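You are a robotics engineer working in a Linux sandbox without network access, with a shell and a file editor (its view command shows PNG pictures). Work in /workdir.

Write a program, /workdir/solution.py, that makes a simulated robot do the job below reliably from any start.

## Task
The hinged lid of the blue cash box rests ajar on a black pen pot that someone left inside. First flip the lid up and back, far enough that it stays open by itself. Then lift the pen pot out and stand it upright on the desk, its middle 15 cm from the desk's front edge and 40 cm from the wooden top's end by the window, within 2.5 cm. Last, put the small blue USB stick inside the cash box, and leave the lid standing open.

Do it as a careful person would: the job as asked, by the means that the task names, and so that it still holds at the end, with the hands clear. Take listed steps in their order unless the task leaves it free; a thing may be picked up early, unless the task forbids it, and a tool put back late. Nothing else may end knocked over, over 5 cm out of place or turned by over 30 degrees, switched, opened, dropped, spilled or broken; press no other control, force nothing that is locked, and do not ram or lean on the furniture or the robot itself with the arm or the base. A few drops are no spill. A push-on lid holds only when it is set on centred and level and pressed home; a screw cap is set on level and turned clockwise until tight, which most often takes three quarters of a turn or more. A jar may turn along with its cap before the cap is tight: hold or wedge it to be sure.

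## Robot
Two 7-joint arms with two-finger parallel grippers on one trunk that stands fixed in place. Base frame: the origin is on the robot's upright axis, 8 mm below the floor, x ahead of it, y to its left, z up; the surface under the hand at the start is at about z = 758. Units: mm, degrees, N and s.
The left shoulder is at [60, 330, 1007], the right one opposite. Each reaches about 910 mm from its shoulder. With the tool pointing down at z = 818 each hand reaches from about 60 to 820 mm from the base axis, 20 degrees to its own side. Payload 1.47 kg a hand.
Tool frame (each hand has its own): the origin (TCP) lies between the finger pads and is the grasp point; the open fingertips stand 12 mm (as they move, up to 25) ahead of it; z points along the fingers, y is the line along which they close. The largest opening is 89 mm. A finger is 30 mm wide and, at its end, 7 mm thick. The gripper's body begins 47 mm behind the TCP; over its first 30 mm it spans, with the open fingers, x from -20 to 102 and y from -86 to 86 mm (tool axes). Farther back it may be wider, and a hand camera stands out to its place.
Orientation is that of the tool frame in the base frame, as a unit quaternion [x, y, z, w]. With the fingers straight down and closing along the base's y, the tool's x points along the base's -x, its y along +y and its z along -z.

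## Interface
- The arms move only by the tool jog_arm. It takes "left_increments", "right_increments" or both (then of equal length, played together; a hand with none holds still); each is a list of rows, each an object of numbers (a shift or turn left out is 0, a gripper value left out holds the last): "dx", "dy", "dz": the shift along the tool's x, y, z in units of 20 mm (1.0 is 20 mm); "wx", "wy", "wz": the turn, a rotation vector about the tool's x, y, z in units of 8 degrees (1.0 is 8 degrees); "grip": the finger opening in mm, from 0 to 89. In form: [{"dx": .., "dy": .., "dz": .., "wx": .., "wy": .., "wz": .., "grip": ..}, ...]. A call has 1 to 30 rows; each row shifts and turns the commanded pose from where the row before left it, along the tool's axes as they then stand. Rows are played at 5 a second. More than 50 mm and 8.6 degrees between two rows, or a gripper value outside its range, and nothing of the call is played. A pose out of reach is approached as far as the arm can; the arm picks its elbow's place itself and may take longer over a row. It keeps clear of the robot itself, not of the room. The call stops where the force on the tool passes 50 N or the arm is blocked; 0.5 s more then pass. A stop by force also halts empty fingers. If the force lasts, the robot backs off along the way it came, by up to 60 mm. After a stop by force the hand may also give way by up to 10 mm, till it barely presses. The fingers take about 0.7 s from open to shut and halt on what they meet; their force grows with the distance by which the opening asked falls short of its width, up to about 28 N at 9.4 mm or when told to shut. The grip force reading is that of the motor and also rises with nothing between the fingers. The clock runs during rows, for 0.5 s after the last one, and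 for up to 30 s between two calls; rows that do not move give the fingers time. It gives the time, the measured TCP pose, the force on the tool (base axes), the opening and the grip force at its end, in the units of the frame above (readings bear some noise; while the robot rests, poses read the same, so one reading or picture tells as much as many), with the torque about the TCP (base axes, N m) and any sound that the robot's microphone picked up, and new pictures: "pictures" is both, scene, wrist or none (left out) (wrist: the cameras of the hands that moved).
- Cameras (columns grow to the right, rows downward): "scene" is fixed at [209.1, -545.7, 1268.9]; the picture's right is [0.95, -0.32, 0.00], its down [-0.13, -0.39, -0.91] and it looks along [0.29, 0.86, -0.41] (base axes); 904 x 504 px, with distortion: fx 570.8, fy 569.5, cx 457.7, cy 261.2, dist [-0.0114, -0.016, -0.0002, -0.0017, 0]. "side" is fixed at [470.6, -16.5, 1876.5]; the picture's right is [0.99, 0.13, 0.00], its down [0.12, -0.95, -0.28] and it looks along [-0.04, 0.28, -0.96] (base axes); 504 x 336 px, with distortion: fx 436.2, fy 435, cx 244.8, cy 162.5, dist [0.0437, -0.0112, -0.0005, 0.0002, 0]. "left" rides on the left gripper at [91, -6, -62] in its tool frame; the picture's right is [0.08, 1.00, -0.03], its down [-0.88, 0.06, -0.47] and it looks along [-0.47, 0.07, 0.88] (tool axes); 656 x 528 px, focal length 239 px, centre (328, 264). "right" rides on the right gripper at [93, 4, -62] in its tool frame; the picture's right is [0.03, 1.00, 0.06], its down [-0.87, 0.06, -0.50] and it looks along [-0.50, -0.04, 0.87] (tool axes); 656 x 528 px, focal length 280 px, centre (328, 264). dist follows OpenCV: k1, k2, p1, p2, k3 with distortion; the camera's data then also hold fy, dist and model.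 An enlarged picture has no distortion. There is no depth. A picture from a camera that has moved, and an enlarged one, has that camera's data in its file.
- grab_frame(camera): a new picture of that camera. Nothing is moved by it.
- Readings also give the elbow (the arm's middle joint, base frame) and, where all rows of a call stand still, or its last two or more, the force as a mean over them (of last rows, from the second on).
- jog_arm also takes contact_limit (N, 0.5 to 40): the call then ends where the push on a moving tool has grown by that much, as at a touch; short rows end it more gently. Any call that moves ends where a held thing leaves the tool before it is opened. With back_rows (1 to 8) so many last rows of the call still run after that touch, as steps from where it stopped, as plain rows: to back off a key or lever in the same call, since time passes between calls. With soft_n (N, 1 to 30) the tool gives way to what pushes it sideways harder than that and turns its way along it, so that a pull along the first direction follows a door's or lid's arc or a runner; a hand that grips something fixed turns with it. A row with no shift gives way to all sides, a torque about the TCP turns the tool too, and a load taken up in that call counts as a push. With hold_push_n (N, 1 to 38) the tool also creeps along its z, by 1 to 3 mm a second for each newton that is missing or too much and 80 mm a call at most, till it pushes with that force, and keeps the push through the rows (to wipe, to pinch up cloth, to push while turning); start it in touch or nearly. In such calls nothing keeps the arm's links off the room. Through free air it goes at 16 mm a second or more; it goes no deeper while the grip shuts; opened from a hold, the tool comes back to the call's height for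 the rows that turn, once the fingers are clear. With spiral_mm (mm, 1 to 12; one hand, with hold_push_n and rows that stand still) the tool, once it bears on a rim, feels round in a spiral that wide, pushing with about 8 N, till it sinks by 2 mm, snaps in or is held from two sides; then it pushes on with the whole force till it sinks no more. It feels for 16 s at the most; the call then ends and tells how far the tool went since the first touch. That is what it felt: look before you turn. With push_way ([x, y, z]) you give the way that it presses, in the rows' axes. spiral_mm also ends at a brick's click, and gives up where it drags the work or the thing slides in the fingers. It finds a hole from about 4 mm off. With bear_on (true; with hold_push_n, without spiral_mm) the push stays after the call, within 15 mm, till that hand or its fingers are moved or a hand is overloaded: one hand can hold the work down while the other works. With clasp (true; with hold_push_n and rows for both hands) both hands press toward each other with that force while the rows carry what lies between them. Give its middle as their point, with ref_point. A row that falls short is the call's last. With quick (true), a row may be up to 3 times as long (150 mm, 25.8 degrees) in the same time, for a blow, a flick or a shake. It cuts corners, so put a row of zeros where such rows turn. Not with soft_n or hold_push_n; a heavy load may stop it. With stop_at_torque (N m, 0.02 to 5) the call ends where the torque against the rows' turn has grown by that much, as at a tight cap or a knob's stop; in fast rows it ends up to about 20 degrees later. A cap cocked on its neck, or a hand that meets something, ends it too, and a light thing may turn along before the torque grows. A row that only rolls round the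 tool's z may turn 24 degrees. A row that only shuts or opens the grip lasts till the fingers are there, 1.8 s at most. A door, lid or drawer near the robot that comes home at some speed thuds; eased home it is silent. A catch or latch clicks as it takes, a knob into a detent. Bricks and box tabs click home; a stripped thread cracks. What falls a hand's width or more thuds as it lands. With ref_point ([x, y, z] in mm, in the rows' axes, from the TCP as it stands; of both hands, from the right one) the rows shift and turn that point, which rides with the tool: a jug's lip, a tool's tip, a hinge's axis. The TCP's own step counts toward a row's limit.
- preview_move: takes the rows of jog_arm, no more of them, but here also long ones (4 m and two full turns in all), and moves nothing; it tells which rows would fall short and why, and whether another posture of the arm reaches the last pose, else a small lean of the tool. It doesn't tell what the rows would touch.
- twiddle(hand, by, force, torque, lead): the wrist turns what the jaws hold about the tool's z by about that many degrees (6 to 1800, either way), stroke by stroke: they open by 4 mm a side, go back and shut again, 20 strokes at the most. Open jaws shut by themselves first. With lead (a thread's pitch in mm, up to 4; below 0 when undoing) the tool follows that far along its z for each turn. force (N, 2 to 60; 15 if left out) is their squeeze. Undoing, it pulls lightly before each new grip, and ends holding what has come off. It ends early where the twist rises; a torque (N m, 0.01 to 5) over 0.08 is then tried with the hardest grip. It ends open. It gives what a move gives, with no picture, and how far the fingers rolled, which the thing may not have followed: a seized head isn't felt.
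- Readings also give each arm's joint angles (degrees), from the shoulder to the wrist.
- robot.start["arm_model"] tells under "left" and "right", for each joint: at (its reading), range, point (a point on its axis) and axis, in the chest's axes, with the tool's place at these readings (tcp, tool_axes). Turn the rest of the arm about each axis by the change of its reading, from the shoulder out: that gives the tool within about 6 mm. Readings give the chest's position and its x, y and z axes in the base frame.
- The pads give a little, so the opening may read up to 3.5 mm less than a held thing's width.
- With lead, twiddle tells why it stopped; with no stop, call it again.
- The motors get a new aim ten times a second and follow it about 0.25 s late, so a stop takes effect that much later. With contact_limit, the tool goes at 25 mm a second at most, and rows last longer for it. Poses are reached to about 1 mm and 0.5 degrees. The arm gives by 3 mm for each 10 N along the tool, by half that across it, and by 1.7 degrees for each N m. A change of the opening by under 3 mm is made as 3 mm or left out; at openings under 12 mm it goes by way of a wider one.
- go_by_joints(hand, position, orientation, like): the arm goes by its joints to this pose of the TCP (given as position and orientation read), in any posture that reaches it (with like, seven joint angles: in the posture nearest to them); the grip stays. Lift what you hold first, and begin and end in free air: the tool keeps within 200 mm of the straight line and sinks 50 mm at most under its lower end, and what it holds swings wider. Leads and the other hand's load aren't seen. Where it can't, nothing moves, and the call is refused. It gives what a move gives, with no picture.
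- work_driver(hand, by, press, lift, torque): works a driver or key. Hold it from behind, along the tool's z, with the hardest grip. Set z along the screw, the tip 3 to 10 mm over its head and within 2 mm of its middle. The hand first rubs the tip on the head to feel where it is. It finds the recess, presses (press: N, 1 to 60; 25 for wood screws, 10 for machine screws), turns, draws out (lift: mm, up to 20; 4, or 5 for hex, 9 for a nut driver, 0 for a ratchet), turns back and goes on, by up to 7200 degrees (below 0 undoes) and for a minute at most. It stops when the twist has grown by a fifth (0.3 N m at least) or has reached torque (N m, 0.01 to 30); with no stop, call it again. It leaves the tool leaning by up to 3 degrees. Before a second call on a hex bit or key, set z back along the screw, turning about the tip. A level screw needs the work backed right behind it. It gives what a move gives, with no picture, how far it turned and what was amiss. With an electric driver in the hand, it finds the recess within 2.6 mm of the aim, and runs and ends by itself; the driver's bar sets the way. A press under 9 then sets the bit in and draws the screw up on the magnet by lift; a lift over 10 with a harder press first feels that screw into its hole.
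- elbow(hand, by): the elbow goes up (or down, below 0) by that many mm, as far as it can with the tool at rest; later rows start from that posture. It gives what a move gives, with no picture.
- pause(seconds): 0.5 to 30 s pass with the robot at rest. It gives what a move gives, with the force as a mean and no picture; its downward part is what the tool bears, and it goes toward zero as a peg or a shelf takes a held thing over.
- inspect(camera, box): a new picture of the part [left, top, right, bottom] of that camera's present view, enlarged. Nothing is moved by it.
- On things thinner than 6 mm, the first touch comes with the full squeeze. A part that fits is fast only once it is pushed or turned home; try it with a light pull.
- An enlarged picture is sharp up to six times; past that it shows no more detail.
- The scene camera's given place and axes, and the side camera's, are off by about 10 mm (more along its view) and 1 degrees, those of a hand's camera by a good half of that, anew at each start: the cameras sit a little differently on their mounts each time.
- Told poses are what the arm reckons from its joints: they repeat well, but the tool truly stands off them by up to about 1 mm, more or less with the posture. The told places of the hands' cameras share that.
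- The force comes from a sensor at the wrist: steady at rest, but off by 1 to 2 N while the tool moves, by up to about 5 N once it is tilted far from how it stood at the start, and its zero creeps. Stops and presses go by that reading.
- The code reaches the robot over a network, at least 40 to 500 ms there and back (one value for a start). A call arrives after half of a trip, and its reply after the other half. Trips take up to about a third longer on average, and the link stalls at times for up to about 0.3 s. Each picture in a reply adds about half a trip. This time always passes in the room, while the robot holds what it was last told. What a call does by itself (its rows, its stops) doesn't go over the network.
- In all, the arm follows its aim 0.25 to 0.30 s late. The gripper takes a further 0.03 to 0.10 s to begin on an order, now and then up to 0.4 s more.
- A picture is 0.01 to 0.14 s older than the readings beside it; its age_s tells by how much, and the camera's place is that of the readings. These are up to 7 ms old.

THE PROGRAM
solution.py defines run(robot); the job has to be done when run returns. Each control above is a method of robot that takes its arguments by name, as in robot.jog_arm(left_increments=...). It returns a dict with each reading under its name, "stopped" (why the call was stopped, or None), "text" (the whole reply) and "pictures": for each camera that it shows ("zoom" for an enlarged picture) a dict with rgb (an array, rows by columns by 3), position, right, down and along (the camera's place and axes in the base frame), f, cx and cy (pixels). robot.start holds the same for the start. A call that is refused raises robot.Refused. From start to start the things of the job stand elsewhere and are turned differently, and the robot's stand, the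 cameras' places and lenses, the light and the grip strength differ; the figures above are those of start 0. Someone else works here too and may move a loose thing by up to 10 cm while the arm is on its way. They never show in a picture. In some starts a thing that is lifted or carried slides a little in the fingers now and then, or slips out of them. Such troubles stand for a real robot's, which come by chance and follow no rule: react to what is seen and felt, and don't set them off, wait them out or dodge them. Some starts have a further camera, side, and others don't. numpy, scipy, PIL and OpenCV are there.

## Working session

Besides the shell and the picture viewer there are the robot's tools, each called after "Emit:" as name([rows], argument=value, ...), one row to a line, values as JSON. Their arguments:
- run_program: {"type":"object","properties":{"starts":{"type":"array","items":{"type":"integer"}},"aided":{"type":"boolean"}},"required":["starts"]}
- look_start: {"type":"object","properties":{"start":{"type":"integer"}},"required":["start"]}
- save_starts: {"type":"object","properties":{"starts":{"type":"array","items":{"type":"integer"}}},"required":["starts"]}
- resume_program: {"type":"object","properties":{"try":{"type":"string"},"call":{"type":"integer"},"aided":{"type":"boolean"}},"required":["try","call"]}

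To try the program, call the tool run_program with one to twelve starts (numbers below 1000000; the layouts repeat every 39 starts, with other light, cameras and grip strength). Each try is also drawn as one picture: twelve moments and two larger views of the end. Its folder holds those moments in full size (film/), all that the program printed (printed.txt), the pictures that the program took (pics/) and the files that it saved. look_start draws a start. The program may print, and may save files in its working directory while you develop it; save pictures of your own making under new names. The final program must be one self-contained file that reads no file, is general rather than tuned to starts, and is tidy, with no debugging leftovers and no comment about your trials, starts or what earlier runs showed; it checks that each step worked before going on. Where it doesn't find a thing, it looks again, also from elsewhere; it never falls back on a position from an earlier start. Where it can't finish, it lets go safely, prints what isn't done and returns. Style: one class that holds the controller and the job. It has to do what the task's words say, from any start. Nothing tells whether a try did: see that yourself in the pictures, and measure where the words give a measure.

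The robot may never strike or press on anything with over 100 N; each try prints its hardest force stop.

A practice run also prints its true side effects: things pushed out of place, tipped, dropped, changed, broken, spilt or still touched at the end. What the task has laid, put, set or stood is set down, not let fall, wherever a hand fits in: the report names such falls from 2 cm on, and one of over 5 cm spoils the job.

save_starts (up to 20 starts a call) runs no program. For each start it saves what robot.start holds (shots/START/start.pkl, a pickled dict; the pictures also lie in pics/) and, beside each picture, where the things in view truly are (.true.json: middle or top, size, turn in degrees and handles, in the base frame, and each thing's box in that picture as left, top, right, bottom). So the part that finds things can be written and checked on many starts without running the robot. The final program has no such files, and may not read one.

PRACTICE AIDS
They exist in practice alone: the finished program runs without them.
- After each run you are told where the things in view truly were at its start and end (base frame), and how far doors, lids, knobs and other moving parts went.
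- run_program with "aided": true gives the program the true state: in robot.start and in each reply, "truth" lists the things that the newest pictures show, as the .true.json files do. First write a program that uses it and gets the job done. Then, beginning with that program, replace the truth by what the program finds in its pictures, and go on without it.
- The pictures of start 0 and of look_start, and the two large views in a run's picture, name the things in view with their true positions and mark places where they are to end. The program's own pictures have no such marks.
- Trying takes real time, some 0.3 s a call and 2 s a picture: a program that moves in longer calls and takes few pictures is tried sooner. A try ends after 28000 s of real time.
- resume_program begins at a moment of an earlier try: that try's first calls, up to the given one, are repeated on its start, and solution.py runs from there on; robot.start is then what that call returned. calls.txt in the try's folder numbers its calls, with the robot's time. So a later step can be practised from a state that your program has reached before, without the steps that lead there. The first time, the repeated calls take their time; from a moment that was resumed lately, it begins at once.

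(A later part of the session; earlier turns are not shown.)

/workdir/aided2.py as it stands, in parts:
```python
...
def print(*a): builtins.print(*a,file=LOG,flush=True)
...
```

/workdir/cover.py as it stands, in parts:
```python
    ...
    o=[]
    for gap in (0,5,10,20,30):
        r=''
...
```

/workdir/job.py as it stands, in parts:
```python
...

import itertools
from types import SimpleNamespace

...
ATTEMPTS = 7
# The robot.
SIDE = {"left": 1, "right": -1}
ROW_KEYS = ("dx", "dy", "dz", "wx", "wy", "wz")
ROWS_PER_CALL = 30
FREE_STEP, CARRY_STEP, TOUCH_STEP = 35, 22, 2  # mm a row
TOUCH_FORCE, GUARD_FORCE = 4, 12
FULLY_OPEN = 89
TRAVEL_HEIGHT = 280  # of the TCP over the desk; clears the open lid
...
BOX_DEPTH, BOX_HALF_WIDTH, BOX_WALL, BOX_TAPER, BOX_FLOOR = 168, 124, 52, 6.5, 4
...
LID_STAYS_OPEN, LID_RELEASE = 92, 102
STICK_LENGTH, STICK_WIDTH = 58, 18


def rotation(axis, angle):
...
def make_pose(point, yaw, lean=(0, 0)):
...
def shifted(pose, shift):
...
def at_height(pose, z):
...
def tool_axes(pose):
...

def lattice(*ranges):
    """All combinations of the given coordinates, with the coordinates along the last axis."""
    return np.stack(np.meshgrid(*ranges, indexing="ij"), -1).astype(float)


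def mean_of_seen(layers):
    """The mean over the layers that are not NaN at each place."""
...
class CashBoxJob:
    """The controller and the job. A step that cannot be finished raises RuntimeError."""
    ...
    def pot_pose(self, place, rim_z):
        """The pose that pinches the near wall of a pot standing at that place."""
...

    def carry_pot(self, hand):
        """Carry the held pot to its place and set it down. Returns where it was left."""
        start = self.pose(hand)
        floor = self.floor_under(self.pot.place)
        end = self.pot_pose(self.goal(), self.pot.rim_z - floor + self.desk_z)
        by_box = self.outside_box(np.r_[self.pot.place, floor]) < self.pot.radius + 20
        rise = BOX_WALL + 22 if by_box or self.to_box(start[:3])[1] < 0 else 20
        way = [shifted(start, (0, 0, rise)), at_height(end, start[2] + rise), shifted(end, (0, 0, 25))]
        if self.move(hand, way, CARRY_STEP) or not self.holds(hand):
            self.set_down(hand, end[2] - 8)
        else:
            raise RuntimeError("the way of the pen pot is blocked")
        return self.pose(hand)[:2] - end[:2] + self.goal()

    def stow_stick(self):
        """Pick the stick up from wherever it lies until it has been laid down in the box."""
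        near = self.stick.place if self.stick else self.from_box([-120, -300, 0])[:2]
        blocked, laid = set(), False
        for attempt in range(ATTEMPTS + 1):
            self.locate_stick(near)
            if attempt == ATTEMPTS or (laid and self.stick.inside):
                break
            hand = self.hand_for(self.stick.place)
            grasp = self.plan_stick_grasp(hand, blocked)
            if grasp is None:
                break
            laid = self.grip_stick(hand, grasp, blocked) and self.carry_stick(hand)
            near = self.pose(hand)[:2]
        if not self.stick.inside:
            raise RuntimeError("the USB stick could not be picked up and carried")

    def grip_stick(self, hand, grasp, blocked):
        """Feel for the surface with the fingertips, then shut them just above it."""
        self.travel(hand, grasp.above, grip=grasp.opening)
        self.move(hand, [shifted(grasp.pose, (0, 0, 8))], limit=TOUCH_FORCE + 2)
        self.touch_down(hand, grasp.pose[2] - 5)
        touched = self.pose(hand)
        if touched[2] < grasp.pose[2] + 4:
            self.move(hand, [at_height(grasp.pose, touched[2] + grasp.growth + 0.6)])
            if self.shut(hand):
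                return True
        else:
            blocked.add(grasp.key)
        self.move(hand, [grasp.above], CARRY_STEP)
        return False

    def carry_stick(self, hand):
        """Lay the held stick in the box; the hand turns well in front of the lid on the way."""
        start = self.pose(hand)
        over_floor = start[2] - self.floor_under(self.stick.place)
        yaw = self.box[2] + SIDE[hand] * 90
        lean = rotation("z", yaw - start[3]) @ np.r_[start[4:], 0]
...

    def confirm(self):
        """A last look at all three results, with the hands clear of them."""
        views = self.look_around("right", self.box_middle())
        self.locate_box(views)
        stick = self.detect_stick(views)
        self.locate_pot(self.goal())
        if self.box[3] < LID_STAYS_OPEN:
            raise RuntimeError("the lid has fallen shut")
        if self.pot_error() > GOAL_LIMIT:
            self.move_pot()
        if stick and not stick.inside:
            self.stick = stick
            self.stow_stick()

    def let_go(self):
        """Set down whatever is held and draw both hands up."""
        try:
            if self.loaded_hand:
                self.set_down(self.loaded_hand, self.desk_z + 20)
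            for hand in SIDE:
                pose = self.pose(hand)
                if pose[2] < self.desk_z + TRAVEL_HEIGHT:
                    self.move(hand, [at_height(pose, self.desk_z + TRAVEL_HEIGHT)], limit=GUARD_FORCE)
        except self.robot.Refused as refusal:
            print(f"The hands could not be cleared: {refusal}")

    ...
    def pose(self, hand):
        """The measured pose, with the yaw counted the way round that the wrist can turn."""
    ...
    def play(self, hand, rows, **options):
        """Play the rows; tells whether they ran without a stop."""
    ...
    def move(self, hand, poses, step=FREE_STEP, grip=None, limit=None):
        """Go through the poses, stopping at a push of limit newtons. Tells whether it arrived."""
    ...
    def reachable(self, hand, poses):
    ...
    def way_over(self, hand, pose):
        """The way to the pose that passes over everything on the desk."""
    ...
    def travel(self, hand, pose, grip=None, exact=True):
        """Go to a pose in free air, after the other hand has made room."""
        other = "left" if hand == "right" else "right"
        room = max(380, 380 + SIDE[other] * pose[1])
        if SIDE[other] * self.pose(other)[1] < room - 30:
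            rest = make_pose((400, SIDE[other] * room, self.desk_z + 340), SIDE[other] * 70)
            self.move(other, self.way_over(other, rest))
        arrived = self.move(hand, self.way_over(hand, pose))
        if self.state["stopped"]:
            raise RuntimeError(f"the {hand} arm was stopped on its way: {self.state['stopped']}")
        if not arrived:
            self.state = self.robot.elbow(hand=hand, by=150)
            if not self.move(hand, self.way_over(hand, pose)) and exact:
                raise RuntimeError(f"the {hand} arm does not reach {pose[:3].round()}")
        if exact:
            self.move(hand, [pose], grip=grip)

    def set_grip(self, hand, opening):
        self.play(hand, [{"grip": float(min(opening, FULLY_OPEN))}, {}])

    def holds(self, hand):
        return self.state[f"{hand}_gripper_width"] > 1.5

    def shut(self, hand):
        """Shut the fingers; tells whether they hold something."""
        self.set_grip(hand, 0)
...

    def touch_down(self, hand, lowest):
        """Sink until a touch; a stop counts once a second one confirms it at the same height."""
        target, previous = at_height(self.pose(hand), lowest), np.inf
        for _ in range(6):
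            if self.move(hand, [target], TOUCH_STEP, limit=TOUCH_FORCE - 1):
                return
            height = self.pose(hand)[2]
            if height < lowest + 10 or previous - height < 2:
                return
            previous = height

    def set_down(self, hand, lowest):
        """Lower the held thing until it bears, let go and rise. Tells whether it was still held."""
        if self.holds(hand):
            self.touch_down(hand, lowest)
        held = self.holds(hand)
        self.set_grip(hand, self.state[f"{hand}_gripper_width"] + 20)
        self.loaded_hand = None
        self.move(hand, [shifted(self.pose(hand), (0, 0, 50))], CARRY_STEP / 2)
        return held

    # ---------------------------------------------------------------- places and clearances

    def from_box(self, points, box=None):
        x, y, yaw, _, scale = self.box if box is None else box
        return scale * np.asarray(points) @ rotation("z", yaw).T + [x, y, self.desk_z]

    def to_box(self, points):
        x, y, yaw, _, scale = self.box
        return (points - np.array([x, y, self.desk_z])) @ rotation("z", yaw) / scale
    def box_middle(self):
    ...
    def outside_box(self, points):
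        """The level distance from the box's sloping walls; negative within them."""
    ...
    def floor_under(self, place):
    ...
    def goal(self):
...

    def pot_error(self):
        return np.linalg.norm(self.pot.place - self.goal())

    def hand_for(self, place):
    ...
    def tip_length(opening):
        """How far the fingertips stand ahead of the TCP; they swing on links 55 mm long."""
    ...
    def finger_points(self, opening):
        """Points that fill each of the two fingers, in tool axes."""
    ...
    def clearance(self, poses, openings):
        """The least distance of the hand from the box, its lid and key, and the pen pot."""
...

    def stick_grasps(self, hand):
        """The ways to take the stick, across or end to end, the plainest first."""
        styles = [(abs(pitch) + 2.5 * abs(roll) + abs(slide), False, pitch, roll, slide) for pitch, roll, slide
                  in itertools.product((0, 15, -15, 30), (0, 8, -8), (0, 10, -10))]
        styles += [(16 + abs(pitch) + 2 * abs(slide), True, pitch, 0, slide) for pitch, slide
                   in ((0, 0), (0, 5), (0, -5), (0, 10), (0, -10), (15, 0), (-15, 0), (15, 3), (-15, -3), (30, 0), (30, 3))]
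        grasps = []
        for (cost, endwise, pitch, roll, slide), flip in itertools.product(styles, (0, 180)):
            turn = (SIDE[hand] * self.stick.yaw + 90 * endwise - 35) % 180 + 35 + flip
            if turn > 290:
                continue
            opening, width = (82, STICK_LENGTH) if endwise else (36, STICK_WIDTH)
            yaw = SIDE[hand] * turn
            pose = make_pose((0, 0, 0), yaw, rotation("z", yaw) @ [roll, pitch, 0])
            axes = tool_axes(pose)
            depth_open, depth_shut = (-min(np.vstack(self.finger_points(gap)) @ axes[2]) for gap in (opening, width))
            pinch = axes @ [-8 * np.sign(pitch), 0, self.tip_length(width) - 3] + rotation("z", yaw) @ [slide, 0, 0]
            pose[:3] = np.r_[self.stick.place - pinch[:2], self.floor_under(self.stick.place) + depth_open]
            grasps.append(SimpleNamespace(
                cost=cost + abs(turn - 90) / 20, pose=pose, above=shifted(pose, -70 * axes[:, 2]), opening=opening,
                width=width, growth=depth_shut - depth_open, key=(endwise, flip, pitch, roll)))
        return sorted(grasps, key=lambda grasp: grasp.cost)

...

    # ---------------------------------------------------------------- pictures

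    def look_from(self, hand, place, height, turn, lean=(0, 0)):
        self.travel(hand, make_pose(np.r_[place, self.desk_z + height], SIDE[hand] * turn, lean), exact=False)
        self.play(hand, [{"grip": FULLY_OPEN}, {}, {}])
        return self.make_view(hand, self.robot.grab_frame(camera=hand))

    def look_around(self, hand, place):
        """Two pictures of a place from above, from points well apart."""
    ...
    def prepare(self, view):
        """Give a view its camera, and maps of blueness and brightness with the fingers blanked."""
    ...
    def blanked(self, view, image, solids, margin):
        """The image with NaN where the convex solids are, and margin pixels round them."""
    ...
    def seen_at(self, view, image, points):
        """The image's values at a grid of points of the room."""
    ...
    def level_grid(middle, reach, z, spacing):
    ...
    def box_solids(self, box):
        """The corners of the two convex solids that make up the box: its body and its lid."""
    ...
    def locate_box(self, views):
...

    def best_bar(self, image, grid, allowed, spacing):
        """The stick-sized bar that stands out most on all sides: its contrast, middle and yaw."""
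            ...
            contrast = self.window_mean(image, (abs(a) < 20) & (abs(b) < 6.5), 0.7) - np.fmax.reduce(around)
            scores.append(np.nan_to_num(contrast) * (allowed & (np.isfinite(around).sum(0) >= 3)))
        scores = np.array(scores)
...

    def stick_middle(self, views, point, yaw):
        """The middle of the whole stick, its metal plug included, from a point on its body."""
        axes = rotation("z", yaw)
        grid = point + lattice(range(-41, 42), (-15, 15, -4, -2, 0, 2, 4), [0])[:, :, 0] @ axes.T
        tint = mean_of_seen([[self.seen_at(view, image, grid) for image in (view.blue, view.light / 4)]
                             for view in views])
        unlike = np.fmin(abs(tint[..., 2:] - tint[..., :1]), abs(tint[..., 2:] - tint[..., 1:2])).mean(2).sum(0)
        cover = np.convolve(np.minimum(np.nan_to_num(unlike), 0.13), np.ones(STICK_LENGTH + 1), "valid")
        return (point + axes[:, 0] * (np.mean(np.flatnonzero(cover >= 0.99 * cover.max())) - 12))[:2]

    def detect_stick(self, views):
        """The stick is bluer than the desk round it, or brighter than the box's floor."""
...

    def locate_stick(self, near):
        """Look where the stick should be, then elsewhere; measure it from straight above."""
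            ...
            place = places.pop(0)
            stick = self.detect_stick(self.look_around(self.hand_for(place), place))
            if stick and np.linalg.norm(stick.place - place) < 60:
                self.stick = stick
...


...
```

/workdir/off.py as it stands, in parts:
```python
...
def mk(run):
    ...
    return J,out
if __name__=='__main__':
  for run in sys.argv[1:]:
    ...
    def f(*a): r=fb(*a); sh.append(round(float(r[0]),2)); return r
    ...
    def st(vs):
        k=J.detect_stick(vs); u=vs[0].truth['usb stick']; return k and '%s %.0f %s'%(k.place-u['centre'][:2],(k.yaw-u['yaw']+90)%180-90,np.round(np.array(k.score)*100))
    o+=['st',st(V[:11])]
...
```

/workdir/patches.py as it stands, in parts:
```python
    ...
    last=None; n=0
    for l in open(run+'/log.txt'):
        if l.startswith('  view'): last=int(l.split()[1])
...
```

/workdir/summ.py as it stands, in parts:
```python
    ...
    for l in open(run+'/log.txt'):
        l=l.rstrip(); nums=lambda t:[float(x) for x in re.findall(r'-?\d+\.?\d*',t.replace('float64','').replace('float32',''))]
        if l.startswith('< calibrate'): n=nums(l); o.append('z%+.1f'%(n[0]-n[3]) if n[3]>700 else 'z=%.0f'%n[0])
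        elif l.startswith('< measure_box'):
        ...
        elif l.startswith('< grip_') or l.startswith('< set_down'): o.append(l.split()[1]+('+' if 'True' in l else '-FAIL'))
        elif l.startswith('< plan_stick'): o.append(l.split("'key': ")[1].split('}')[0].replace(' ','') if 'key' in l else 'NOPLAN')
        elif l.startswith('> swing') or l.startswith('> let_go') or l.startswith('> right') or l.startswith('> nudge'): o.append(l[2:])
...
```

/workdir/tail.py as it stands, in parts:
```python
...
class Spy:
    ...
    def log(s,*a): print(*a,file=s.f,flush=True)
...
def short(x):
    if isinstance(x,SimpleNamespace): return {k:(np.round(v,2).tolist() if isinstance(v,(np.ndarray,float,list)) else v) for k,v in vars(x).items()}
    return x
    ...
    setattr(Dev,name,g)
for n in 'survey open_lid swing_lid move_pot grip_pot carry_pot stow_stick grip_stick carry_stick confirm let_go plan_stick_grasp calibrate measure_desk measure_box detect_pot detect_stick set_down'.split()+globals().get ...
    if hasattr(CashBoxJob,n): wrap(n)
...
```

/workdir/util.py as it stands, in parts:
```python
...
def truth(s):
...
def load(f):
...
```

```bash
cd /workdir && cat > inbox.py <<'E'
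import sys,os,re
from off import *
P=pickle.load(open('inbox.pkl','rb')) if os.path.exists('inbox.pkl') else {}
def setup(run,base=None):
    J,V=mk(run); L=open((base or run)+'/log.txt').read(); nums=lambda t:[float(x) for x in re.findall(r'-?\d+\.?\d*',t.replace('float64',''))]
    n=nums(L.split('< calibrate')[1].split('cpu')[0]); J.desk_z=n[0]; J.mounts=dict(left=np.array(n[-12:-6]),right=np.array(n[-6:])); [J.prepare(v) for v in V]
    J.box=np.array(nums(L.split('< measure_box True')[-1])[:5]); return J,V
if __name__=='__main__':
  for run in sys.argv[1:]:
    run,_,base=run.partition(':'); J,V=setup(run,base)
    for i in range(len(V)-1):
        vs=V[i:i+2]; u=vs[1].truth.get('usb stick')
        if not u or vs[0].hand!='right' or abs(vs[0].pose[3]+35)>2 or vs[1].hand!='right' or abs(vs[0].pose[5])>3 or J.outside_box(np.array(u['centre']))>0 or np.linalg.norm(vs[0].pose[:2]-J.box_middle())>120: continue
        grid=J.level_grid(J.box_middle(),(105,141),J.desk_z+11,1.5)
        P[run,i]=dict(grid=grid,u=u,out=J.outside_box(grid),light=[J.seen_at(v,v.light,grid) for v in vs],blue=[J.seen_at(v,v.blue,grid) for v in vs])
  pickle.dump(P,open('inbox.pkl','wb')); print(len(P))
E
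python3 inbox.py runs/008_* runs/007_start{0,20,24,6,9} runs/006_start{1,4} runs/0{09,10,11,13}_start26:runs/008_start26
cat > ib2.py <<'E'
import pickle,numpy as np,cv2,job,sys
from scipy import ndimage as nd
from types import SimpleNamespace as NS
P=pickle.load(open('inbox.pkl','rb')); J=job.CashBoxJob(NS(start={})); ims=[]; o=[]
def rough(p):
    e=[]
    for l,b in zip(p['light'],p['blue']):
        g=np.hypot(*np.gradient(l))+2*np.hypot(*np.gradient(b)); g=np.nan_to_num(g**2/(g**2+0.08**2))*(p['out']<-6)
        e.append(cv2.morphologyEx(g.astype(np.float32),cv2.MORPH_CLOSE,cv2.getStructuringElement(cv2.MORPH_ELLIPSE,(13,13))))
    return np.where(p['out']<-6,np.mean(e,0),np.nan)
for k,p in P.items():
    m=rough(p); c,pt,yaw=J.best_bar(m,p['grid'],p['out']<-7,1.5); u=p['u']; e=(pt-u['centre'])@job.rotation('z',u['yaw'])
    far=np.linalg.norm(p['grid']-u['centre'],axis=-1)>45; c2=J.best_bar(m,p['grid'],(p['out']<-7)&far,1.5)[0]
    o.append('%s:%.0f/%.0f(%.0f,%.0f,%.0f)'%(k[0][5:].replace('start',''),c*100,c2*100,e[0],e[1],(yaw-u['yaw']+90)%180-90)); ims.append((np.nan_to_num(m)*255).astype(np.uint8))
print(*o)
while len(ims)%7: ims.append(ims[0]*0)
cv2.imwrite('viz/t.png',np.vstack([np.hstack(ims[i:i+7]) for i in range(0,len(ims),7)]))
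E
python3 ib2.py
```

```text
42
008_11:40/19(4,-1,-1) 008_11:44/16(5,-1,1) 008_15:38/6(2,0,-2) 008_15:42/8(1,1,-1) 008_17:44/15(2,1,-2) 008_17:48/17(2,1,-2) 008_18:55/24(6,-1,2) 008_18:57/19(5,-1,1) 008_19:54/19(2,1,-1) 008_19:55/22(2,1,-1) 008_21:58/26(7,-1,-1) 008_21:61/24(7,-1,-0) 008_22:63/25(5,-1,1) 008_22:65/25(5,-2,1) 008_23:49/20(2,-2,-0) 008_23:50/19(2,-2,1) 008_25:56/23(1,0,-0) 008_25:55/23(0,1,-1) 008_26:43/18(3,-0,-1) 008_26:43/17(4,-0,1) 008_27:53/17(3,-2,1) 008_27:54/18(3,-1,1) 008_3:50/19(2,1,-1) 008_3:53/17(3,1,-2) 007_0:49/23(4,0,1) 007_0:52/15(3,0,0) 007_20:51/24(2,1,1) 007_20:51/19(2,0,-1) 007_24:59/26(7,-2,0) 007_24:59/24(8,-2,-0) 007_6:54/23(1,-0,1) 007_6:53/25(1,0,1) 007_9:54/23(5,-2,-0) 007_9:57/24(4,-2,-1) 006_1:55/23(1,0,-0) 006_1:55/22(2,0,-0) 006_4:44/16(2,2,2) 006_4:46/22(2,2,1) 009_26:22/22(-72,-83,-40) 010_26:22/22(110,102,51) 011_26:43/17(4,1,-0) 013_26:44/22(4,1,-1)
```

View /workdir/viz/t.png

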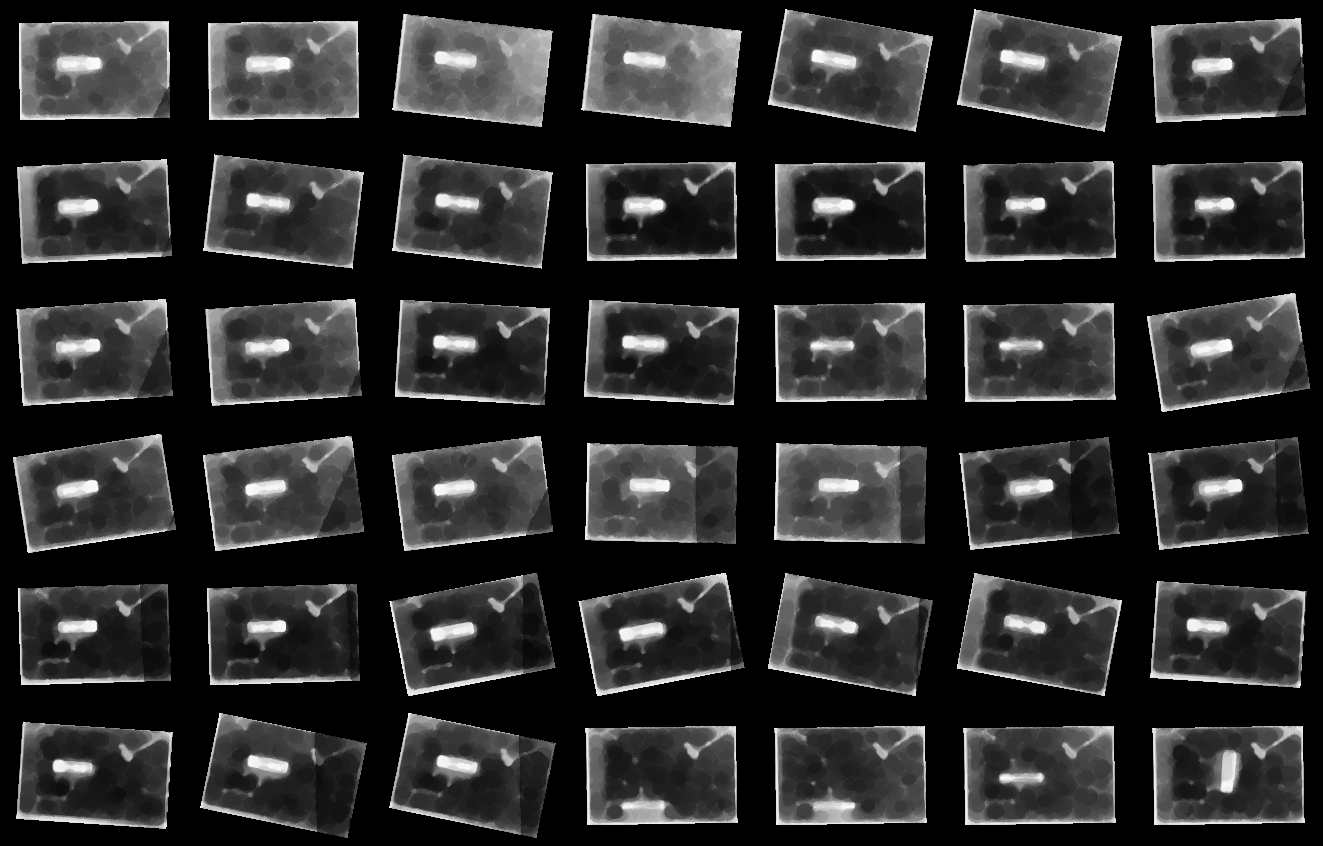

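```bash
cd /workdir && cat > ib3.py <<'E'
import pickle,numpy as np,cv2,job,sys,itertools
from types import SimpleNamespace as NS
P=pickle.load(open('inbox.pkl','rb')); J=job.CashBoxJob(NS(start={})); K=list(P); K=K[0:38:2]+K[38:]
def rough(p,sat,wb,mode,mar):
    e=[]
    for l,b in zip(p['light'],p['blue']):
        g=np.hypot(*np.gradient(l))+wb*np.hypot(*np.gradient(b)); e.append(g)
    g=job.mean_of_seen(e); g=(np.nan_to_num(g**2/(g**2+sat**2))*(p['out']<-mar)).astype(np.float32)
    if mode==0: g=cv2.morphologyEx(g,cv2.MORPH_CLOSE,cv2.getStructuringElement(cv2.MORPH_ELLIPSE,(13,13)))
    elif mode==1: g=cv2.GaussianBlur(g,(0,0),2)
    return np.where(p['out']<-mar,g,np.nan)
for a in itertools.product((0.08,0.14),(0,2),(0,1),(9,)):
    r=[]
    for k in K:
        p=P[k]; m=rough(p,*a); u=p['u']; far=np.linalg.norm(p['grid']-u['centre'],axis=-1)>45
        c,pt,yaw=J.best_bar(m,p['grid'],(p['out']<-7)&~far,1.5); e=(pt-u['centre'])@job.rotation('z',u['yaw']); c2=J.best_bar(m,p['grid'],(p['out']<-7)&far,1.5)[0]
        r.append((c*100,c2*100,e[0],e[1],(yaw-u['yaw']+90)%180-90))
    r=np.array(r); print(a,'true min %.0f'%r[:-4,0].min(),r[-4:,0].round(),'false max %.0f'%r[:,1].max(),'ratio %.1f'%(r[:,0]/r[:,1]).min(),abs(r[:,2:]).max(0).round(),flush=True)
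E
python3 ib3.py
```

```text
(0.08, 0, 0, 9) true min 43 [32. 41. 41. 55.] false max 16 ratio 3.2 [8. 3. 6.]
(0.08, 0, 1, 9) true min 24 [35. 39. 30. 23.] false max 18 ratio 1.5 [25. 11. 38.]
(0.08, 2, 0, 9) true min 44 [19. 22. 47. 46.] false max 26 ratio 0.8 [15.  3. 29.]
(0.08, 2, 1, 9) true min 28 [46. 43. 42. 26.] false max 20 ratio 1.3 [15.  2. 40.]
(0.14, 0, 0, 9) true min 28 [23. 31. 26. 51.] false max 11 ratio 4.6 [11.  2.  5.]
(0.14, 0, 1, 9) true min 17 [20. 25. 19. 16.] false max 8 ratio 2.4 [25.  4. 35.]
(0.14, 2, 0, 9) true min 43 [25. 28. 41. 54.] false max 18 ratio 1.5 [11.  2.  8.]
(0.14, 2, 1, 9) true min 25 [34. 36. 33. 26.] false max 12 ratio 2.3 [15.  2. 36.]
```

```bash
cd /workdir && cp job.py job_v1.py && python3 - <<'E'
s=open('job.py').read()
a=s.index("    def detect_stick(self, views):"); b=s.index("    def locate_stick(self, near):")
s=s[:a]+'''    def label_strength(self, views, point, yaw):
        """How clearly all views show white print between the blue flanks of the stick."""
        grid = point + lattice(range(-12, 13), range(-10, 11), [0])[:, :, 0] @ rotation("z", yaw).T
        strengths = []
        for view in views:
            blue = self.seen_at(view, view.blue, grid)
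            flanks = np.minimum(np.maximum.accumulate(blue, 1), np.maximum.accumulate(blue[:, ::-1], 1)[:, ::-1])
            strengths.append(np.percentile((flanks - blue)[:, 6:15].max(1), 85))
        return np.fmin.reduce(strengths)

    def outlined_areas(self, views, grid, allowed):
        """A map that is near 1 on and between sharp edges, and near 0 on a plain surface."""
        slope = mean_of_seen([np.hypot(*np.gradient(self.seen_at(view, view.light, grid))) for view in views])
        edges = (np.nan_to_num(slope ** 2 / (slope ** 2 + 0.08 ** 2)) * allowed).astype(np.float32)
        filled = cv2.morphologyEx(edges, cv2.MORPH_CLOSE, cv2.getStructuringElement(cv2.MORPH_ELLIPSE, (13, 13)))
        return np.where(allowed & np.isfinite(slope), filled, np.nan)

    def detect_stick(self, views):
        """On the desk the stick shows by its colour, in the blue box by its outline."""
        spacing = 1.5
        grid = self.level_grid(self.box_middle() - (0, 100), (300, 650), self.desk_z + 6, spacing)
        depth = (grid[..., :2] - self.desk_corner) @ self.desk_axes[:, 0]
        solids = self.box_solids(self.box)
        blue = mean_of_seen([self.seen_at(view, self.blanked(view, view.blue, solids, 2), grid) for view in views])
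        finds = [self.best_bar(np.where((depth > 4) & (depth < 400), blue / 0.17, np.nan), grid, spacing)]
        if self.box[3] > LID_STAYS_OPEN:
            grid = self.level_grid(self.box_middle(), (150, 180), self.desk_z + BOX_FLOOR + 7, spacing)
            open_floor = self.outside_box(grid) < -9
            for view in views:
                over_wall = grid + (view.origin - grid) * (BOX_WALL - 11) / (view.origin - grid)[..., 2:]
                open_floor &= self.outside_box(over_wall) < -5
            finds.append(self.best_bar(self.outlined_areas(views, grid, open_floor) / 0.25, grid, spacing))
        strength, point, yaw = max(finds, key=lambda find: find[0])
        if strength < 1:
            return None
        middle = self.stick_middle(views, point, yaw)
        return SimpleNamespace(place=middle[:2], yaw=yaw, inside=self.outside_box(middle) < 0,
                               label_up=self.label_strength(views, middle, yaw) > 0.06,
                               score=[find[0] for find in finds] + [self.label_strength(views, middle, yaw)])

'''+s[b:]
def rep(a,b):
    global s
    assert s.count(a)==1,a
    s=s.replace(a,b)
rep("def best_bar(self, image, grid, allowed, spacing):","def best_bar(self, image, grid, spacing):")
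rep("(allowed & (np.isfinite(around).sum(0) >= 3))","(np.isfinite(around).sum(0) >= 3)")
rep("return (point + axes[:, 0] * (np.mean(np.flatnonzero(cover >= 0.99 * cover.max())) - 12))[:2]","return point + axes[:, 0] * (np.mean(np.flatnonzero(cover >= 0.99 * cover.max())) - 12)")
open('job.py','w').write(s)
E
cat > offst.py <<'E'
from inbox import *
for run in sys.argv[1:]:
    run,_,base=run.partition(':'); J,V=setup(run,base); s=int(run.split('start')[1]); T=truth(s); A=rz(T['dyaw'])[:2,:2]; J.desk_axes=A; J.desk_corner=T['goal'][:2]-A@[150,-400]; o=[]
    for i in range(0 if base else 14,len(V)-1):
        vs=V[i:i+2]; u=vs[1].truth.get('usb stick')
        if not u or vs[0].hand!='right' or abs(vs[0].pose[3]+35)>2 or vs[1].hand!='right' or abs(vs[0].pose[5])>3: continue
        k=J.detect_stick(vs)
        o.append('MISS@%.0f'%np.linalg.norm(vs[0].pose[:2]-u['centre'][:2]) if not k else '(%.0f,%.0f,%.0f)'%(*((k.place-u['centre'][:2])@rz(u['yaw'])[:2,:2]),(k.yaw-u['yaw']+90)%180-90)+'%.1f/%.1f L%.0f'%(k.score[0],k.score[1],100*k.score[-1]))
    print(run[5:],*o,flush=True)
E
python3 offst.py runs/008_* > a.txt & python3 offst.py runs/007_start{0,2,20,24,6,7,9} runs/006_start{1,4,5} runs/0{09,10,11,12,13}_start26:runs/008_start26 > b.txt; wait; cat a.txt b.txt
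```

```text
008_start11 (-0,1,-0)2.3/0.4 L18 (5,-1,-1)0.9/2.2 L23 (5,-2,0)0.9/2.1 L23
008_start15 (-3,-0,-0)2.6/0.0 L19 (2,1,-0)0.4/2.0 L26 (2,0,-1)0.4/2.0 L24
008_start17 (-3,-1,1)1.8/1.0 L20 (6,0,-1)0.4/2.2 L22 (6,1,-1)0.4/2.3 L22
008_start18 (1,-0,-0)2.3/0.0 L17 (3,-1,1)0.4/2.5 L21 (4,-1,0)0.5/2.5 L19
008_start19 (-1,-0,1)2.1/0.1 L17 (6,1,-1)0.5/2.1 L22 (7,1,-1)0.5/2.2 L20
008_start21 (0,0,-1)2.4/0.1 L21 (3,-2,-1)0.7/2.5 L20 (3,-2,-1)0.8/2.7 L22
008_start22 (-0,-0,1)2.4/0.2 L17 (1,-1,0)0.6/2.6 L23 (2,-2,1)0.5/2.5 L22
008_start23 (-1,0,-0)2.1/0.3 L20 (2,-2,2)0.7/2.1 L24 (3,-2,2)0.4/2.1 L22
008_start25 (-2,0,-1)2.4/0.1 L20 (2,0,-0)0.5/2.2 L25 (2,0,-1)0.5/2.2 L23
008_start26 (-0,-1,0)2.3/0.0 L10 (-1,1,0)2.0/0.6 L0 (13,-1,-1)0.5/1.7 L29 (14,-0,2)0.5/1.6 L26 (4,-2,2)0.4/2.4 L14 MISS@475 (1,3,1)0.4/2.2 L0
008_start27 (0,-0,0)2.5/0.0 L22 (2,-2,0)0.7/2.5 L27 (3,-2,0)0.8/2.5 L25
008_start3 (-1,1,-1)2.2/0.4 L12 (3,1,-1)0.3/2.5 L26 (4,1,-2)0.3/2.5 L25
007_start0 (-5,-1,-1)1.9/0.4 L20 (2,-0,1)0.6/2.6 L25 (1,0,1)0.4/2.5 L25
007_start2 (-1,-1,-1)2.0/0.0 L15 (-2,-1,0)2.0/0.0 L13 (-1,-0,0)2.0/0.0 L17 (-3,-0,0)2.0/0.5 L19 (1,1,-1)0.3/2.3 L25 (1,1,-1)0.3/2.3 L25
007_start20 (-0,1,-0)1.9/0.3 L17 (2,0,-0)0.3/2.1 L25 (3,0,-1)0.3/2.1 L24
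007_start24 (0,0,0)1.8/0.0 L13 (1,-0,-1)1.8/0.0 L11 (1,-2,1)0.6/2.4 L24 (0,-2,0)0.5/2.4 L23
007_start6 (-1,0,-0)2.3/0.1 L21 (7,-0,-0)0.6/2.2 L27 (8,0,0)0.6/2.1 L25
007_start7 (-0,0,-1)2.1/0.3 L21 (3,0,-1)0.5/2.5 L25 (3,-0,-1)0.5/2.5 L24
007_start9 (1,1,-0)1.9/0.4 L14 (3,-2,-1)0.5/2.3 L23 (3,-2,-1)0.3/2.3 L23
006_start1 (-1,-1,0)2.2/0.3 L14 (4,0,-0)0.6/2.3 L25 (4,0,-2)0.5/2.3 L21
006_start4 (-0,0,-1)2.0/0.0 L17 (5,3,3)0.3/2.0 L24 (5,3,2)0.3/2.1 L24
006_start5 (-1,2,0)2.1/0.3 L20 (2,2,-0)0.7/2.1 L25 (1,2,0)0.8/2.3 L24
009_start26 (7,1,-2)0.6/1.3 L5
010_start26 (13,-1,6)0.6/1.6 L27
011_start26 (5,1,-0)0.6/1.6 L3
012_start26 (5,1,-2)0.6/1.7 L3
013_start26 (2,1,-0)0.6/2.2 L1
```

```bash
cd /workdir && cat > patches2.py <<'E'
from inbox import *
P={}
for run in sys.argv[2:]:
    run,_,base=run.partition(':'); J,V=setup(run,base); s=int(run.split('start')[1]); T=truth(s); A=rz(T['dyaw'])[:2,:2]; J.desk_axes=A; J.desk_corner=T['goal'][:2]-A@[150,-400]
    for i in range(0 if base else 14,len(V)-1):
        vs=V[i:i+2]; u=vs[1].truth.get('usb stick')
        if not u or vs[0].hand!='right' or abs(vs[0].pose[3]+35)>2 or vs[1].hand!='right' or abs(vs[0].pose[5])>3 or np.linalg.norm(vs[0].pose[:2]-u['centre'][:2])>80: continue
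        got=[]; J.stick_middle=lambda views,p,yaw: got.append((p,yaw)) or p
        k=J.detect_stick(vs); p,yaw=got[0]; ax=job.rotation('z',yaw); grid=p+job.lattice(range(-50,51),range(-22,23),[0])[:,:,0]@ax.T
        P[run,i]=dict(inside=k.inside,off=((u['centre']-p)@ax)[:2],sign=np.sign(np.cos(np.radians(yaw-u['yaw']))),light=[J.seen_at(v,v.light,grid) for v in vs],blue=[J.seen_at(v,v.blue,grid) for v in vs])
pickle.dump(P,open(sys.argv[1],'wb'))
E
python3 patches2.py pa.pkl runs/008_* & python3 patches2.py pb.pkl runs/007_start{0,2,20,24,6,7,9} runs/006_start{1,4,5} runs/0{09,10,11,12,13}_start26:runs/008_start26; wait
cat > pt3.py <<'E'
import pickle,numpy as np,job,itertools
P={**pickle.load(open('pa.pkl','rb')),**pickle.load(open('pb.pkl','rb'))}
def est(p,wl,clip,mode,L=58):
    if mode==0:
        u=job.mean_of_seen([(abs(np.diff(b[:,10:35:3],axis=1))+wl*abs(np.diff(l[:,10:35:3],axis=1))).sum(1) for l,b in zip(p['light'],p['blue'])])
    elif mode==1:
        u=job.mean_of_seen([np.std(b[:,9:36],1)+wl*np.std(l[:,9:36],1) for l,b in zip(p['light'],p['blue'])])
    else:
        u=job.mean_of_seen([(abs(np.diff(b[:,10:35:3],2,axis=1))+wl*abs(np.diff(l[:,10:35:3],2,axis=1))).sum(1) for l,b in zip(p['light'],p['blue'])])
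    u=np.nan_to_num(u)[9:-9]; u=np.minimum(u,np.percentile(u,clip))
    c=np.convolve(u,np.ones(L+1),'valid')
    return (np.mean(np.flatnonzero(c>=0.99*c.max()))-12-p['off'][0])*p['sign']
R=[]; i=np.array([p['inside'] for p in P.values()])
for a in itertools.product((0.25,0.5,1,100),(40,50,65),(0,1,2)):
    e=np.array([est(p,*a) for p in P.values()])
    R.append((round(np.sqrt((e**2).mean()),1),a,e[~i].min().round(1),e[~i].max().round(1),e[i].min().round(1),e[i].max().round(1)))
for r in sorted(R)[:12]: print(*r)
E
python3 pt3.py
```

```text
1.5 (0.5, 40, 2) -1.6 2.5 -0.5 2.8
1.5 (1, 40, 2) -2.1 2.5 -0.5 2.8
1.6 (0.25, 40, 2) -1.6 1.5 -0.5 4.1
1.6 (0.5, 50, 2) -1.6 2.5 -0.5 4.1
1.6 (1, 50, 2) -1.6 2.5 -0.5 4.1
1.7 (0.25, 50, 2) -1.6 2.0 -0.5 4.7
1.7 (0.5, 40, 0) -5.1 1.5 -0.5 3.1
1.7 (1, 40, 0) -5.1 1.5 -0.5 3.3
1.7 (100, 40, 2) -4.1 3.0 -0.5 2.8
1.7 (100, 50, 2) -3.1 3.0 -0.5 3.6
1.8 (1, 50, 0) -5.1 2.0 -0.5 3.2
1.9 (0.25, 40, 0) -4.1 1.5 -0.0 5.2
```

```bash
cd /workdir && python3 - <<'E'
s=open('job.py').read()
def rep(a,b):
    global s
    assert s.count(a)==1,a
    s=s.replace(a,b)
def between(a,b,new):
    global s
    i=s.index(a); j=s.index(b,i); s=s[:i]+new+s[j:]
between("    def stick_middle(","    def label_strength(",'''    def stick_middle(self, views, point, yaw):
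        """The middle of the whole stick, plug included: of the stretch that has sharp sides."""
        axes = rotation("z", yaw)
        grid = point + lattice(range(-41, 42), range(-12, 13, 3), [0])[:, :, 0] @ axes.T
        sharpness = np.nan_to_num(mean_of_seen([abs(np.diff(self.seen_at(view, image, grid), 2)).sum(1)
                                                for view in views for image in (view.blue, view.light / 2)]))
        cover = np.convolve(np.minimum(sharpness, np.percentile(sharpness, 40)), np.ones(STICK_LENGTH + 1), "valid")
        return point + axes[:, 0] * (np.mean(np.flatnonzero(cover >= 0.99 * cover.max())) - 12)

''')
between("    def stow_stick(","    def confirm(",'''    def stow_stick(self):
        """Take the stick from wherever it lies until it is laid in the box, the same side up."""
        self.locate_stick(self.stick.place if self.stick else self.turning_place())
        label_was_up, has_fallen, laid = self.stick.label_up, False, False
        turns_left, blocked = 6, set()
        for _ in range(2 * ATTEMPTS):
            hand, plan = self.hand_for(self.stick.place), None
            if has_fallen and label_was_up and not self.stick.label_up and turns_left:
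                plan, turns_left = self.plan_turning_over(hand, blocked), turns_left - 1
            if plan is None and not (laid and self.stick.inside):
                plan = self.plan_stowing(hand, blocked)
            if plan is None:
                break
            gripped = self.grip_stick(hand, plan, blocked)
            laid = gripped and self.carry(hand, plan.way)
            has_fallen |= gripped and not laid
            self.locate_stick(self.pose(hand)[:2] if gripped else self.stick.place)
        if not self.stick.inside:
            raise RuntimeError("the USB stick could not be picked up and carried")

    def grip_stick(self, hand, grasp, blocked):
        """Feel for the surface with the fingertips, then shut them just above it."""
        self.travel(hand, backed(grasp.pose, 70), grip=grasp.opening)
        self.move(hand, [backed(grasp.pose, 8)], limit=TOUCH_FORCE + 2)
        self.touch_down(hand, shifted(grasp.pose, (0, 0, -5)))
        touched = self.pose(hand)[2]
        if touched < grasp.pose[2] + 5:
            growth = self.tip_depth(grasp.pose, grasp.width) - self.tip_depth(grasp.pose, grasp.opening)
            self.move(hand, [at_height(grasp.pose, touched + growth + 0.6)])
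            if self.shut(hand):
                return True
        else:
            blocked.add(grasp.key)
        self.move(hand, [backed(grasp.pose, 70)], CARRY_STEP)
        return False

''')
between("    def carry_pot(","    def stow_stick(",'''    def carry_pot(self, hand):
        """Carry the held pot to its place and set it down. Returns where it was left."""
        start = self.pose(hand)
        floor = self.floor_under(self.pot.place)
        end = self.pot_pose(self.goal(), self.pot.rim_z - floor + self.desk_z)
        past_box = self.to_box(start[:3])[1] > BOX_HALF_WIDTH + self.pot.radius + 10
        rise = 25 if past_box else BOX_WALL + 22
        self.carry(hand, [shifted(start, (0, 0, rise)), at_height(end, start[2] + rise), shifted(end, (0, 0, 25)), end])
        return self.pose(hand)[:2] - end[:2] + self.goal()

''')
between("    def touch_down(","    # ---------------------------------------------------------------- places",'''    def touch_down(self, hand, lowest):
        """Sink towards the pose until a touch; an early stop has to be confirmed by a second one."""
        previous = np.inf
        for _ in range(6):
            self.move(hand, [lowest], TOUCH_STEP, limit=TOUCH_FORCE - 1)
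            height = self.pose(hand)[2]
            if height < lowest[2] + 10 or previous - height < 2:
                return
            previous = height

    def carry(self, hand, way):
        """Carry the held thing along the way and set it down. Tells whether it stayed in the hand."""
        if not self.move(hand, way[:-1], CARRY_STEP) and self.holds(hand):
            if not self.move(hand, way[-2:-1], limit=GUARD_FORCE) and self.holds(hand):
                raise RuntimeError(f"the way of the {hand} hand is blocked")
        return self.set_down(hand, shifted(way[-1], (0, 0, -7)))

    def set_down(self, hand, lowest):
        """Lower the held thing until it bears, let go and rise. Tells whether it was still held."""
        if self.holds(hand):
            self.touch_down(hand, lowest)
        held = self.holds(hand)
        self.set_grip(hand, self.state[f"{hand}_gripper_width"] + 20)
        self.loaded_hand = None
        self.move(hand, [shifted(self.pose(hand), (0, 0, 50))], CARRY_STEP / 2)
        return held

''')
rep("self.set_down(self.loaded_hand, self.desk_z + 20)","self.set_down(self.loaded_hand, at_height(self.pose(self.loaded_hand), self.desk_z + 20))")
between("    def stick_grasps(","    # ---------------------------------------------------------------- pictures",'''    def tip_depth(self, pose, opening):
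        """How far the fingers' lowest point lies under the TCP."""
        return -min(np.vstack(self.finger_points(opening)) @ tool_axes(pose)[2])

    def resting_pose(self, place, yaw, grasp, pitch, opening):
        """The pose with the grasp's pinch point over the place and the fingertips on the surface."""
        pose = make_pose((0, 0, 0), yaw, rotation("z", yaw) @ [grasp.roll, pitch, 0])
        pinch = tool_axes(pose) @ [grasp.offset, 0, self.tip_length(grasp.width) - 3]
        return shifted(pose, np.r_[place - pinch[:2], self.floor_under(place) + self.tip_depth(pose, opening)])

    @staticmethod
    def grasp_styles():
        """Ways to take the stick: end to end or not, opening, pitch, roll, offset along the pads."""
        across = [(False, opening, pitch, roll, slide - 8 * np.sign(pitch)) for opening, pitch, roll, slide
                  in itertools.product((36, 28), (0, 15, -15, 30), (0, 8, -8), (0, 10, -10, 20, -20, 28, -28))]
        return across + [(True, 82, pitch, 0, offset) for pitch, offset in (
            (0, 0), (0, 8), (0, -8), (0, 15), (0, -15), (8, 10), (-8, -10), (15, 2), (-15, -2), (30, -3))]

    def stick_grasps(self, hand, styles):
        """The grasps of these styles that the wrist can turn to, the plainest first."""
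        grasps = []
        for (endwise, opening, pitch, roll, offset), flip in itertools.product(styles, (0, 180)):
            turn = (SIDE[hand] * self.stick.yaw + 90 * endwise - 35) % 180 + 35 + flip
            grasp = SimpleNamespace(
                endwise=endwise, opening=opening, pitch=pitch, roll=roll, offset=offset,
                width=STICK_LENGTH if endwise else STICK_WIDTH, key=(endwise, flip, pitch, roll),
                cost=abs(opening - 36) / 3 + abs(pitch) + 2.5 * abs(roll) + abs(offset) + abs(turn - 90) / 15)
            if turn < 280:
                grasp.pose = self.resting_pose(self.stick.place, SIDE[hand] * turn, grasp, pitch, opening)
                grasps.append(grasp)
        return sorted(grasps, key=lambda grasp: grasp.cost)

    def stick_way(self, start, end):
        """The way of the held stick: low over the open desk, high only by the box's walls."""
        low, high = (start[2] - self.floor_under(self.stick.place) + self.desk_z + rise for rise in (20, BOX_WALL + 22))
        start_y, end_y = self.to_box(np.array([start[:3], end[:3]]))[:, 1]
        if max(start_y, end_y) < -BESIDE_BOX:
            way = [at_height(start, low)]
        elif start_y < -BESIDE_BOX:
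            way = [at_height(start, low)] + [np.r_[self.from_box([-100, y, 0])[:2], z, end[3:]]
                                             for y, z in ((-BESIDE_BOX, low), (25 - BESIDE_BOX, high))]
        else:
            lifted = backed(start, (start[2] - high) / tool_axes(start)[2, 2])
            way = [lifted] + [np.r_[self.from_box([-135, start_y, 0])[:2], high, pose[3:]] for pose in (start, end)]
        return way + [at_height(end, way[-1][2]), shifted(end, (0, 0, 12)), end]

    def plan_transfer(self, hand, styles, blocked, end_pose):
        """The plainest grasp whose approach, and whose way to its end pose, are free and in reach."""
        for margin, grasp in itertools.product((6, 3), self.stick_grasps(hand, styles)):
            if grasp.key in blocked or self.clearance([grasp.pose], (grasp.opening, grasp.width)) < margin:
                continue
            above = backed(grasp.pose, 70)
            approach = [at_height(above, self.desk_z + TRAVEL_HEIGHT), above, grasp.pose]
            grasp.way = self.stick_way(grasp.pose, end_pose(grasp))
            if (self.clearance(filled_in(approach), (grasp.opening,)) > 2
                    and self.clearance(filled_in(grasp.way), (grasp.width,)) > 3
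                    and self.reachable(hand, approach + grasp.way)):
                return grasp
        return None

    def plan_stowing(self, hand, blocked):
        place, yaw = self.from_box([-95, SIDE[hand] * 20, 0])[:2], self.box[2] + SIDE[hand] * 90
        return self.plan_transfer(hand, self.grasp_styles(), blocked, lambda grasp: self.resting_pose(
            place, yaw, grasp, grasp.pitch, grasp.width))

    def plan_turning_over(self, hand, blocked):
        """Bring the stick to the turning place, pointing ahead; there, roll it a quarter turn."""
        place, yaw = self.turning_place(), self.box[2]
        if np.linalg.norm(self.stick.place - place) < 30 and abs((self.stick.yaw - yaw + 90) % 180 - 90) < 25:
            return self.plan_transfer(hand, [(True, 82, 55, 0, -8)], (), lambda grasp: self.resting_pose(
                place, yaw + SIDE[hand] * 90, grasp, -20, grasp.width))
        return self.plan_transfer(hand, self.grasp_styles(), blocked, lambda grasp: self.resting_pose(
            place, yaw + SIDE[hand] * (90 if grasp.endwise else 180), grasp, grasp.pitch, grasp.width))

''')
rep('''    def pot_error(self):''','''    def turning_place(self):
        """A place with room for the leaning hand, on the side of the box away from the window."""
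        along = (self.box_middle() - self.desk_corner) @ self.desk_axes[:, 1]
        return self.desk_corner + self.desk_axes @ (170, along - 310)

    def pot_error(self):''')
rep('''def lattice(*ranges):''','''def backed(pose, distance):
    """The pose drawn back along the tool."""
    return shifted(pose, -distance * tool_axes(pose)[:, 2])


def filled_in(poses):
    return np.vstack([np.linspace(before, after, 6) for before, after in zip(poses, poses[1:])])


def lattice(*ranges):''')
rep("STICK_LENGTH, STICK_WIDTH = 58, 18\n","STICK_LENGTH, STICK_WIDTH = 58, 18\nBESIDE_BOX = 215  # from the box's middle; farther out, the hand and its load pass the walls freely\n")
between("        arrived = self.move(hand, self.way_over(hand, pose))","    def set_grip(",'''        self.move(hand, self.way_over(hand, pose))
        if self.state["stopped"]:
            raise RuntimeError(f"the {hand} arm was stopped on its way: {self.state['stopped']}")
        if exact and not self.move(hand, [pose], grip=grip):
            raise RuntimeError(f"the {hand} arm does not reach {pose[:3].round()}")

    def unwind(self, hand):
        """Shoulder and upper arm twist against each other over many moves; turn them back."""
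        if abs(self.state[f"{hand}_joint angles"][2]) > 45:
            pose = self.pose(hand)
            heading = np.degrees(np.arctan2(SHOULDER[1] - SIDE[hand] * pose[1], pose[0] - SHOULDER[0]))
            posture = [heading, -15, 0, 115, 0, 80, heading + SIDE[hand] * pose[3] - 180]
            with contextlib.suppress(self.robot.Refused):
                self.state = self.robot.go_by_joints(
                    hand=hand, position=list(self.state[f"{hand}_position"]),
                    orientation=list(self.state[f"{hand}_orientation"]), like=[float(angle) for angle in posture])

''')
rep("import itertools\n","import contextlib\nimport itertools\n")
rep('SIDE = {"left": 1, "right": -1}\n','SIDE = {"left": 1, "right": -1}\nSHOULDER = (60, 330)\n')
rep('''        self.play(hand, [{"grip": FULLY_OPEN}, {}, {}])
''','''        self.unwind(hand)
        self.play(hand, [{"grip": FULLY_OPEN}, {}, {}])
''')
rep('''        if abs(self.state[f"{hand}_joint angles"][2]) > 45:
            pose = self.pose(hand)
''','''        pose = self.pose(hand)
        if abs(self.state[f"{hand}_joint angles"][2]) > 45 and pose[2] > self.desk_z + TRAVEL_HEIGHT - 10:
''')
rep('''            stick = self.detect_stick(self.look_around(self.hand_for(place), place))
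''','''            views = self.look_around(self.hand_for(place), place)
            if np.linalg.norm(place - self.box_middle()) < 60:
                self.locate_box(views)
            stick = self.detect_stick(views)
''')
open('job.py','w').write(s)
t=open('tail.py').read()
t=t.replace("carry_stick confirm let_go plan_stick_grasp","carry confirm let_go plan_stowing plan_turning_over").replace("for k,v in vars(x).items()}","for k,v in vars(x).items() if k!='way'}")
open('tail.py','w').write(t)
t=open('summ.py').read()
t=t.replace("""elif l.startswith('< plan_stick'): o.append(l.split("'key': ")[1].split('}')[0].replace(' ','') if 'key' in l else 'NOPLAN')""",
"""elif l.startswith('< plan_'): o.append(l[7:11]+('E' if "'endwise': True" in l else '')+str([int(x) for x in nums(l.replace('int64',''))[:4]]).replace(' ','') if 'key' in l else 'NOPLAN')""")
open('summ.py','w').write(t)
E
sed -i "s/plan_stick_grasp/plan_stowing/; s/for gap in (0,5,10,20,30)/for gap in (0,8,18)/" cover.py; python3 cover.py
```

```text
side_front  ...xxxxxxx.. E.xxxxxxxxxE EExxxxxxxxEE
side_back   ...xxxxxxx.. ..xxxxxxxx.. EExxxxxxxx..
front       ...xxxxxxx.. .Exxxxxxxxx. .Exxxxxxxxxx
in_side     ..xxxxxxxxx. ..xxxxxxxxxx xxxxxxxxxxxE
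in_front    EExxxxxxxxx. Exxxxxxxxxxx xxxxxxxxxxxx
in_back     ..xxxxxxxxx. .xxxxxxxxxxx .xxxxxxxxxxx
83.50875949859619
```

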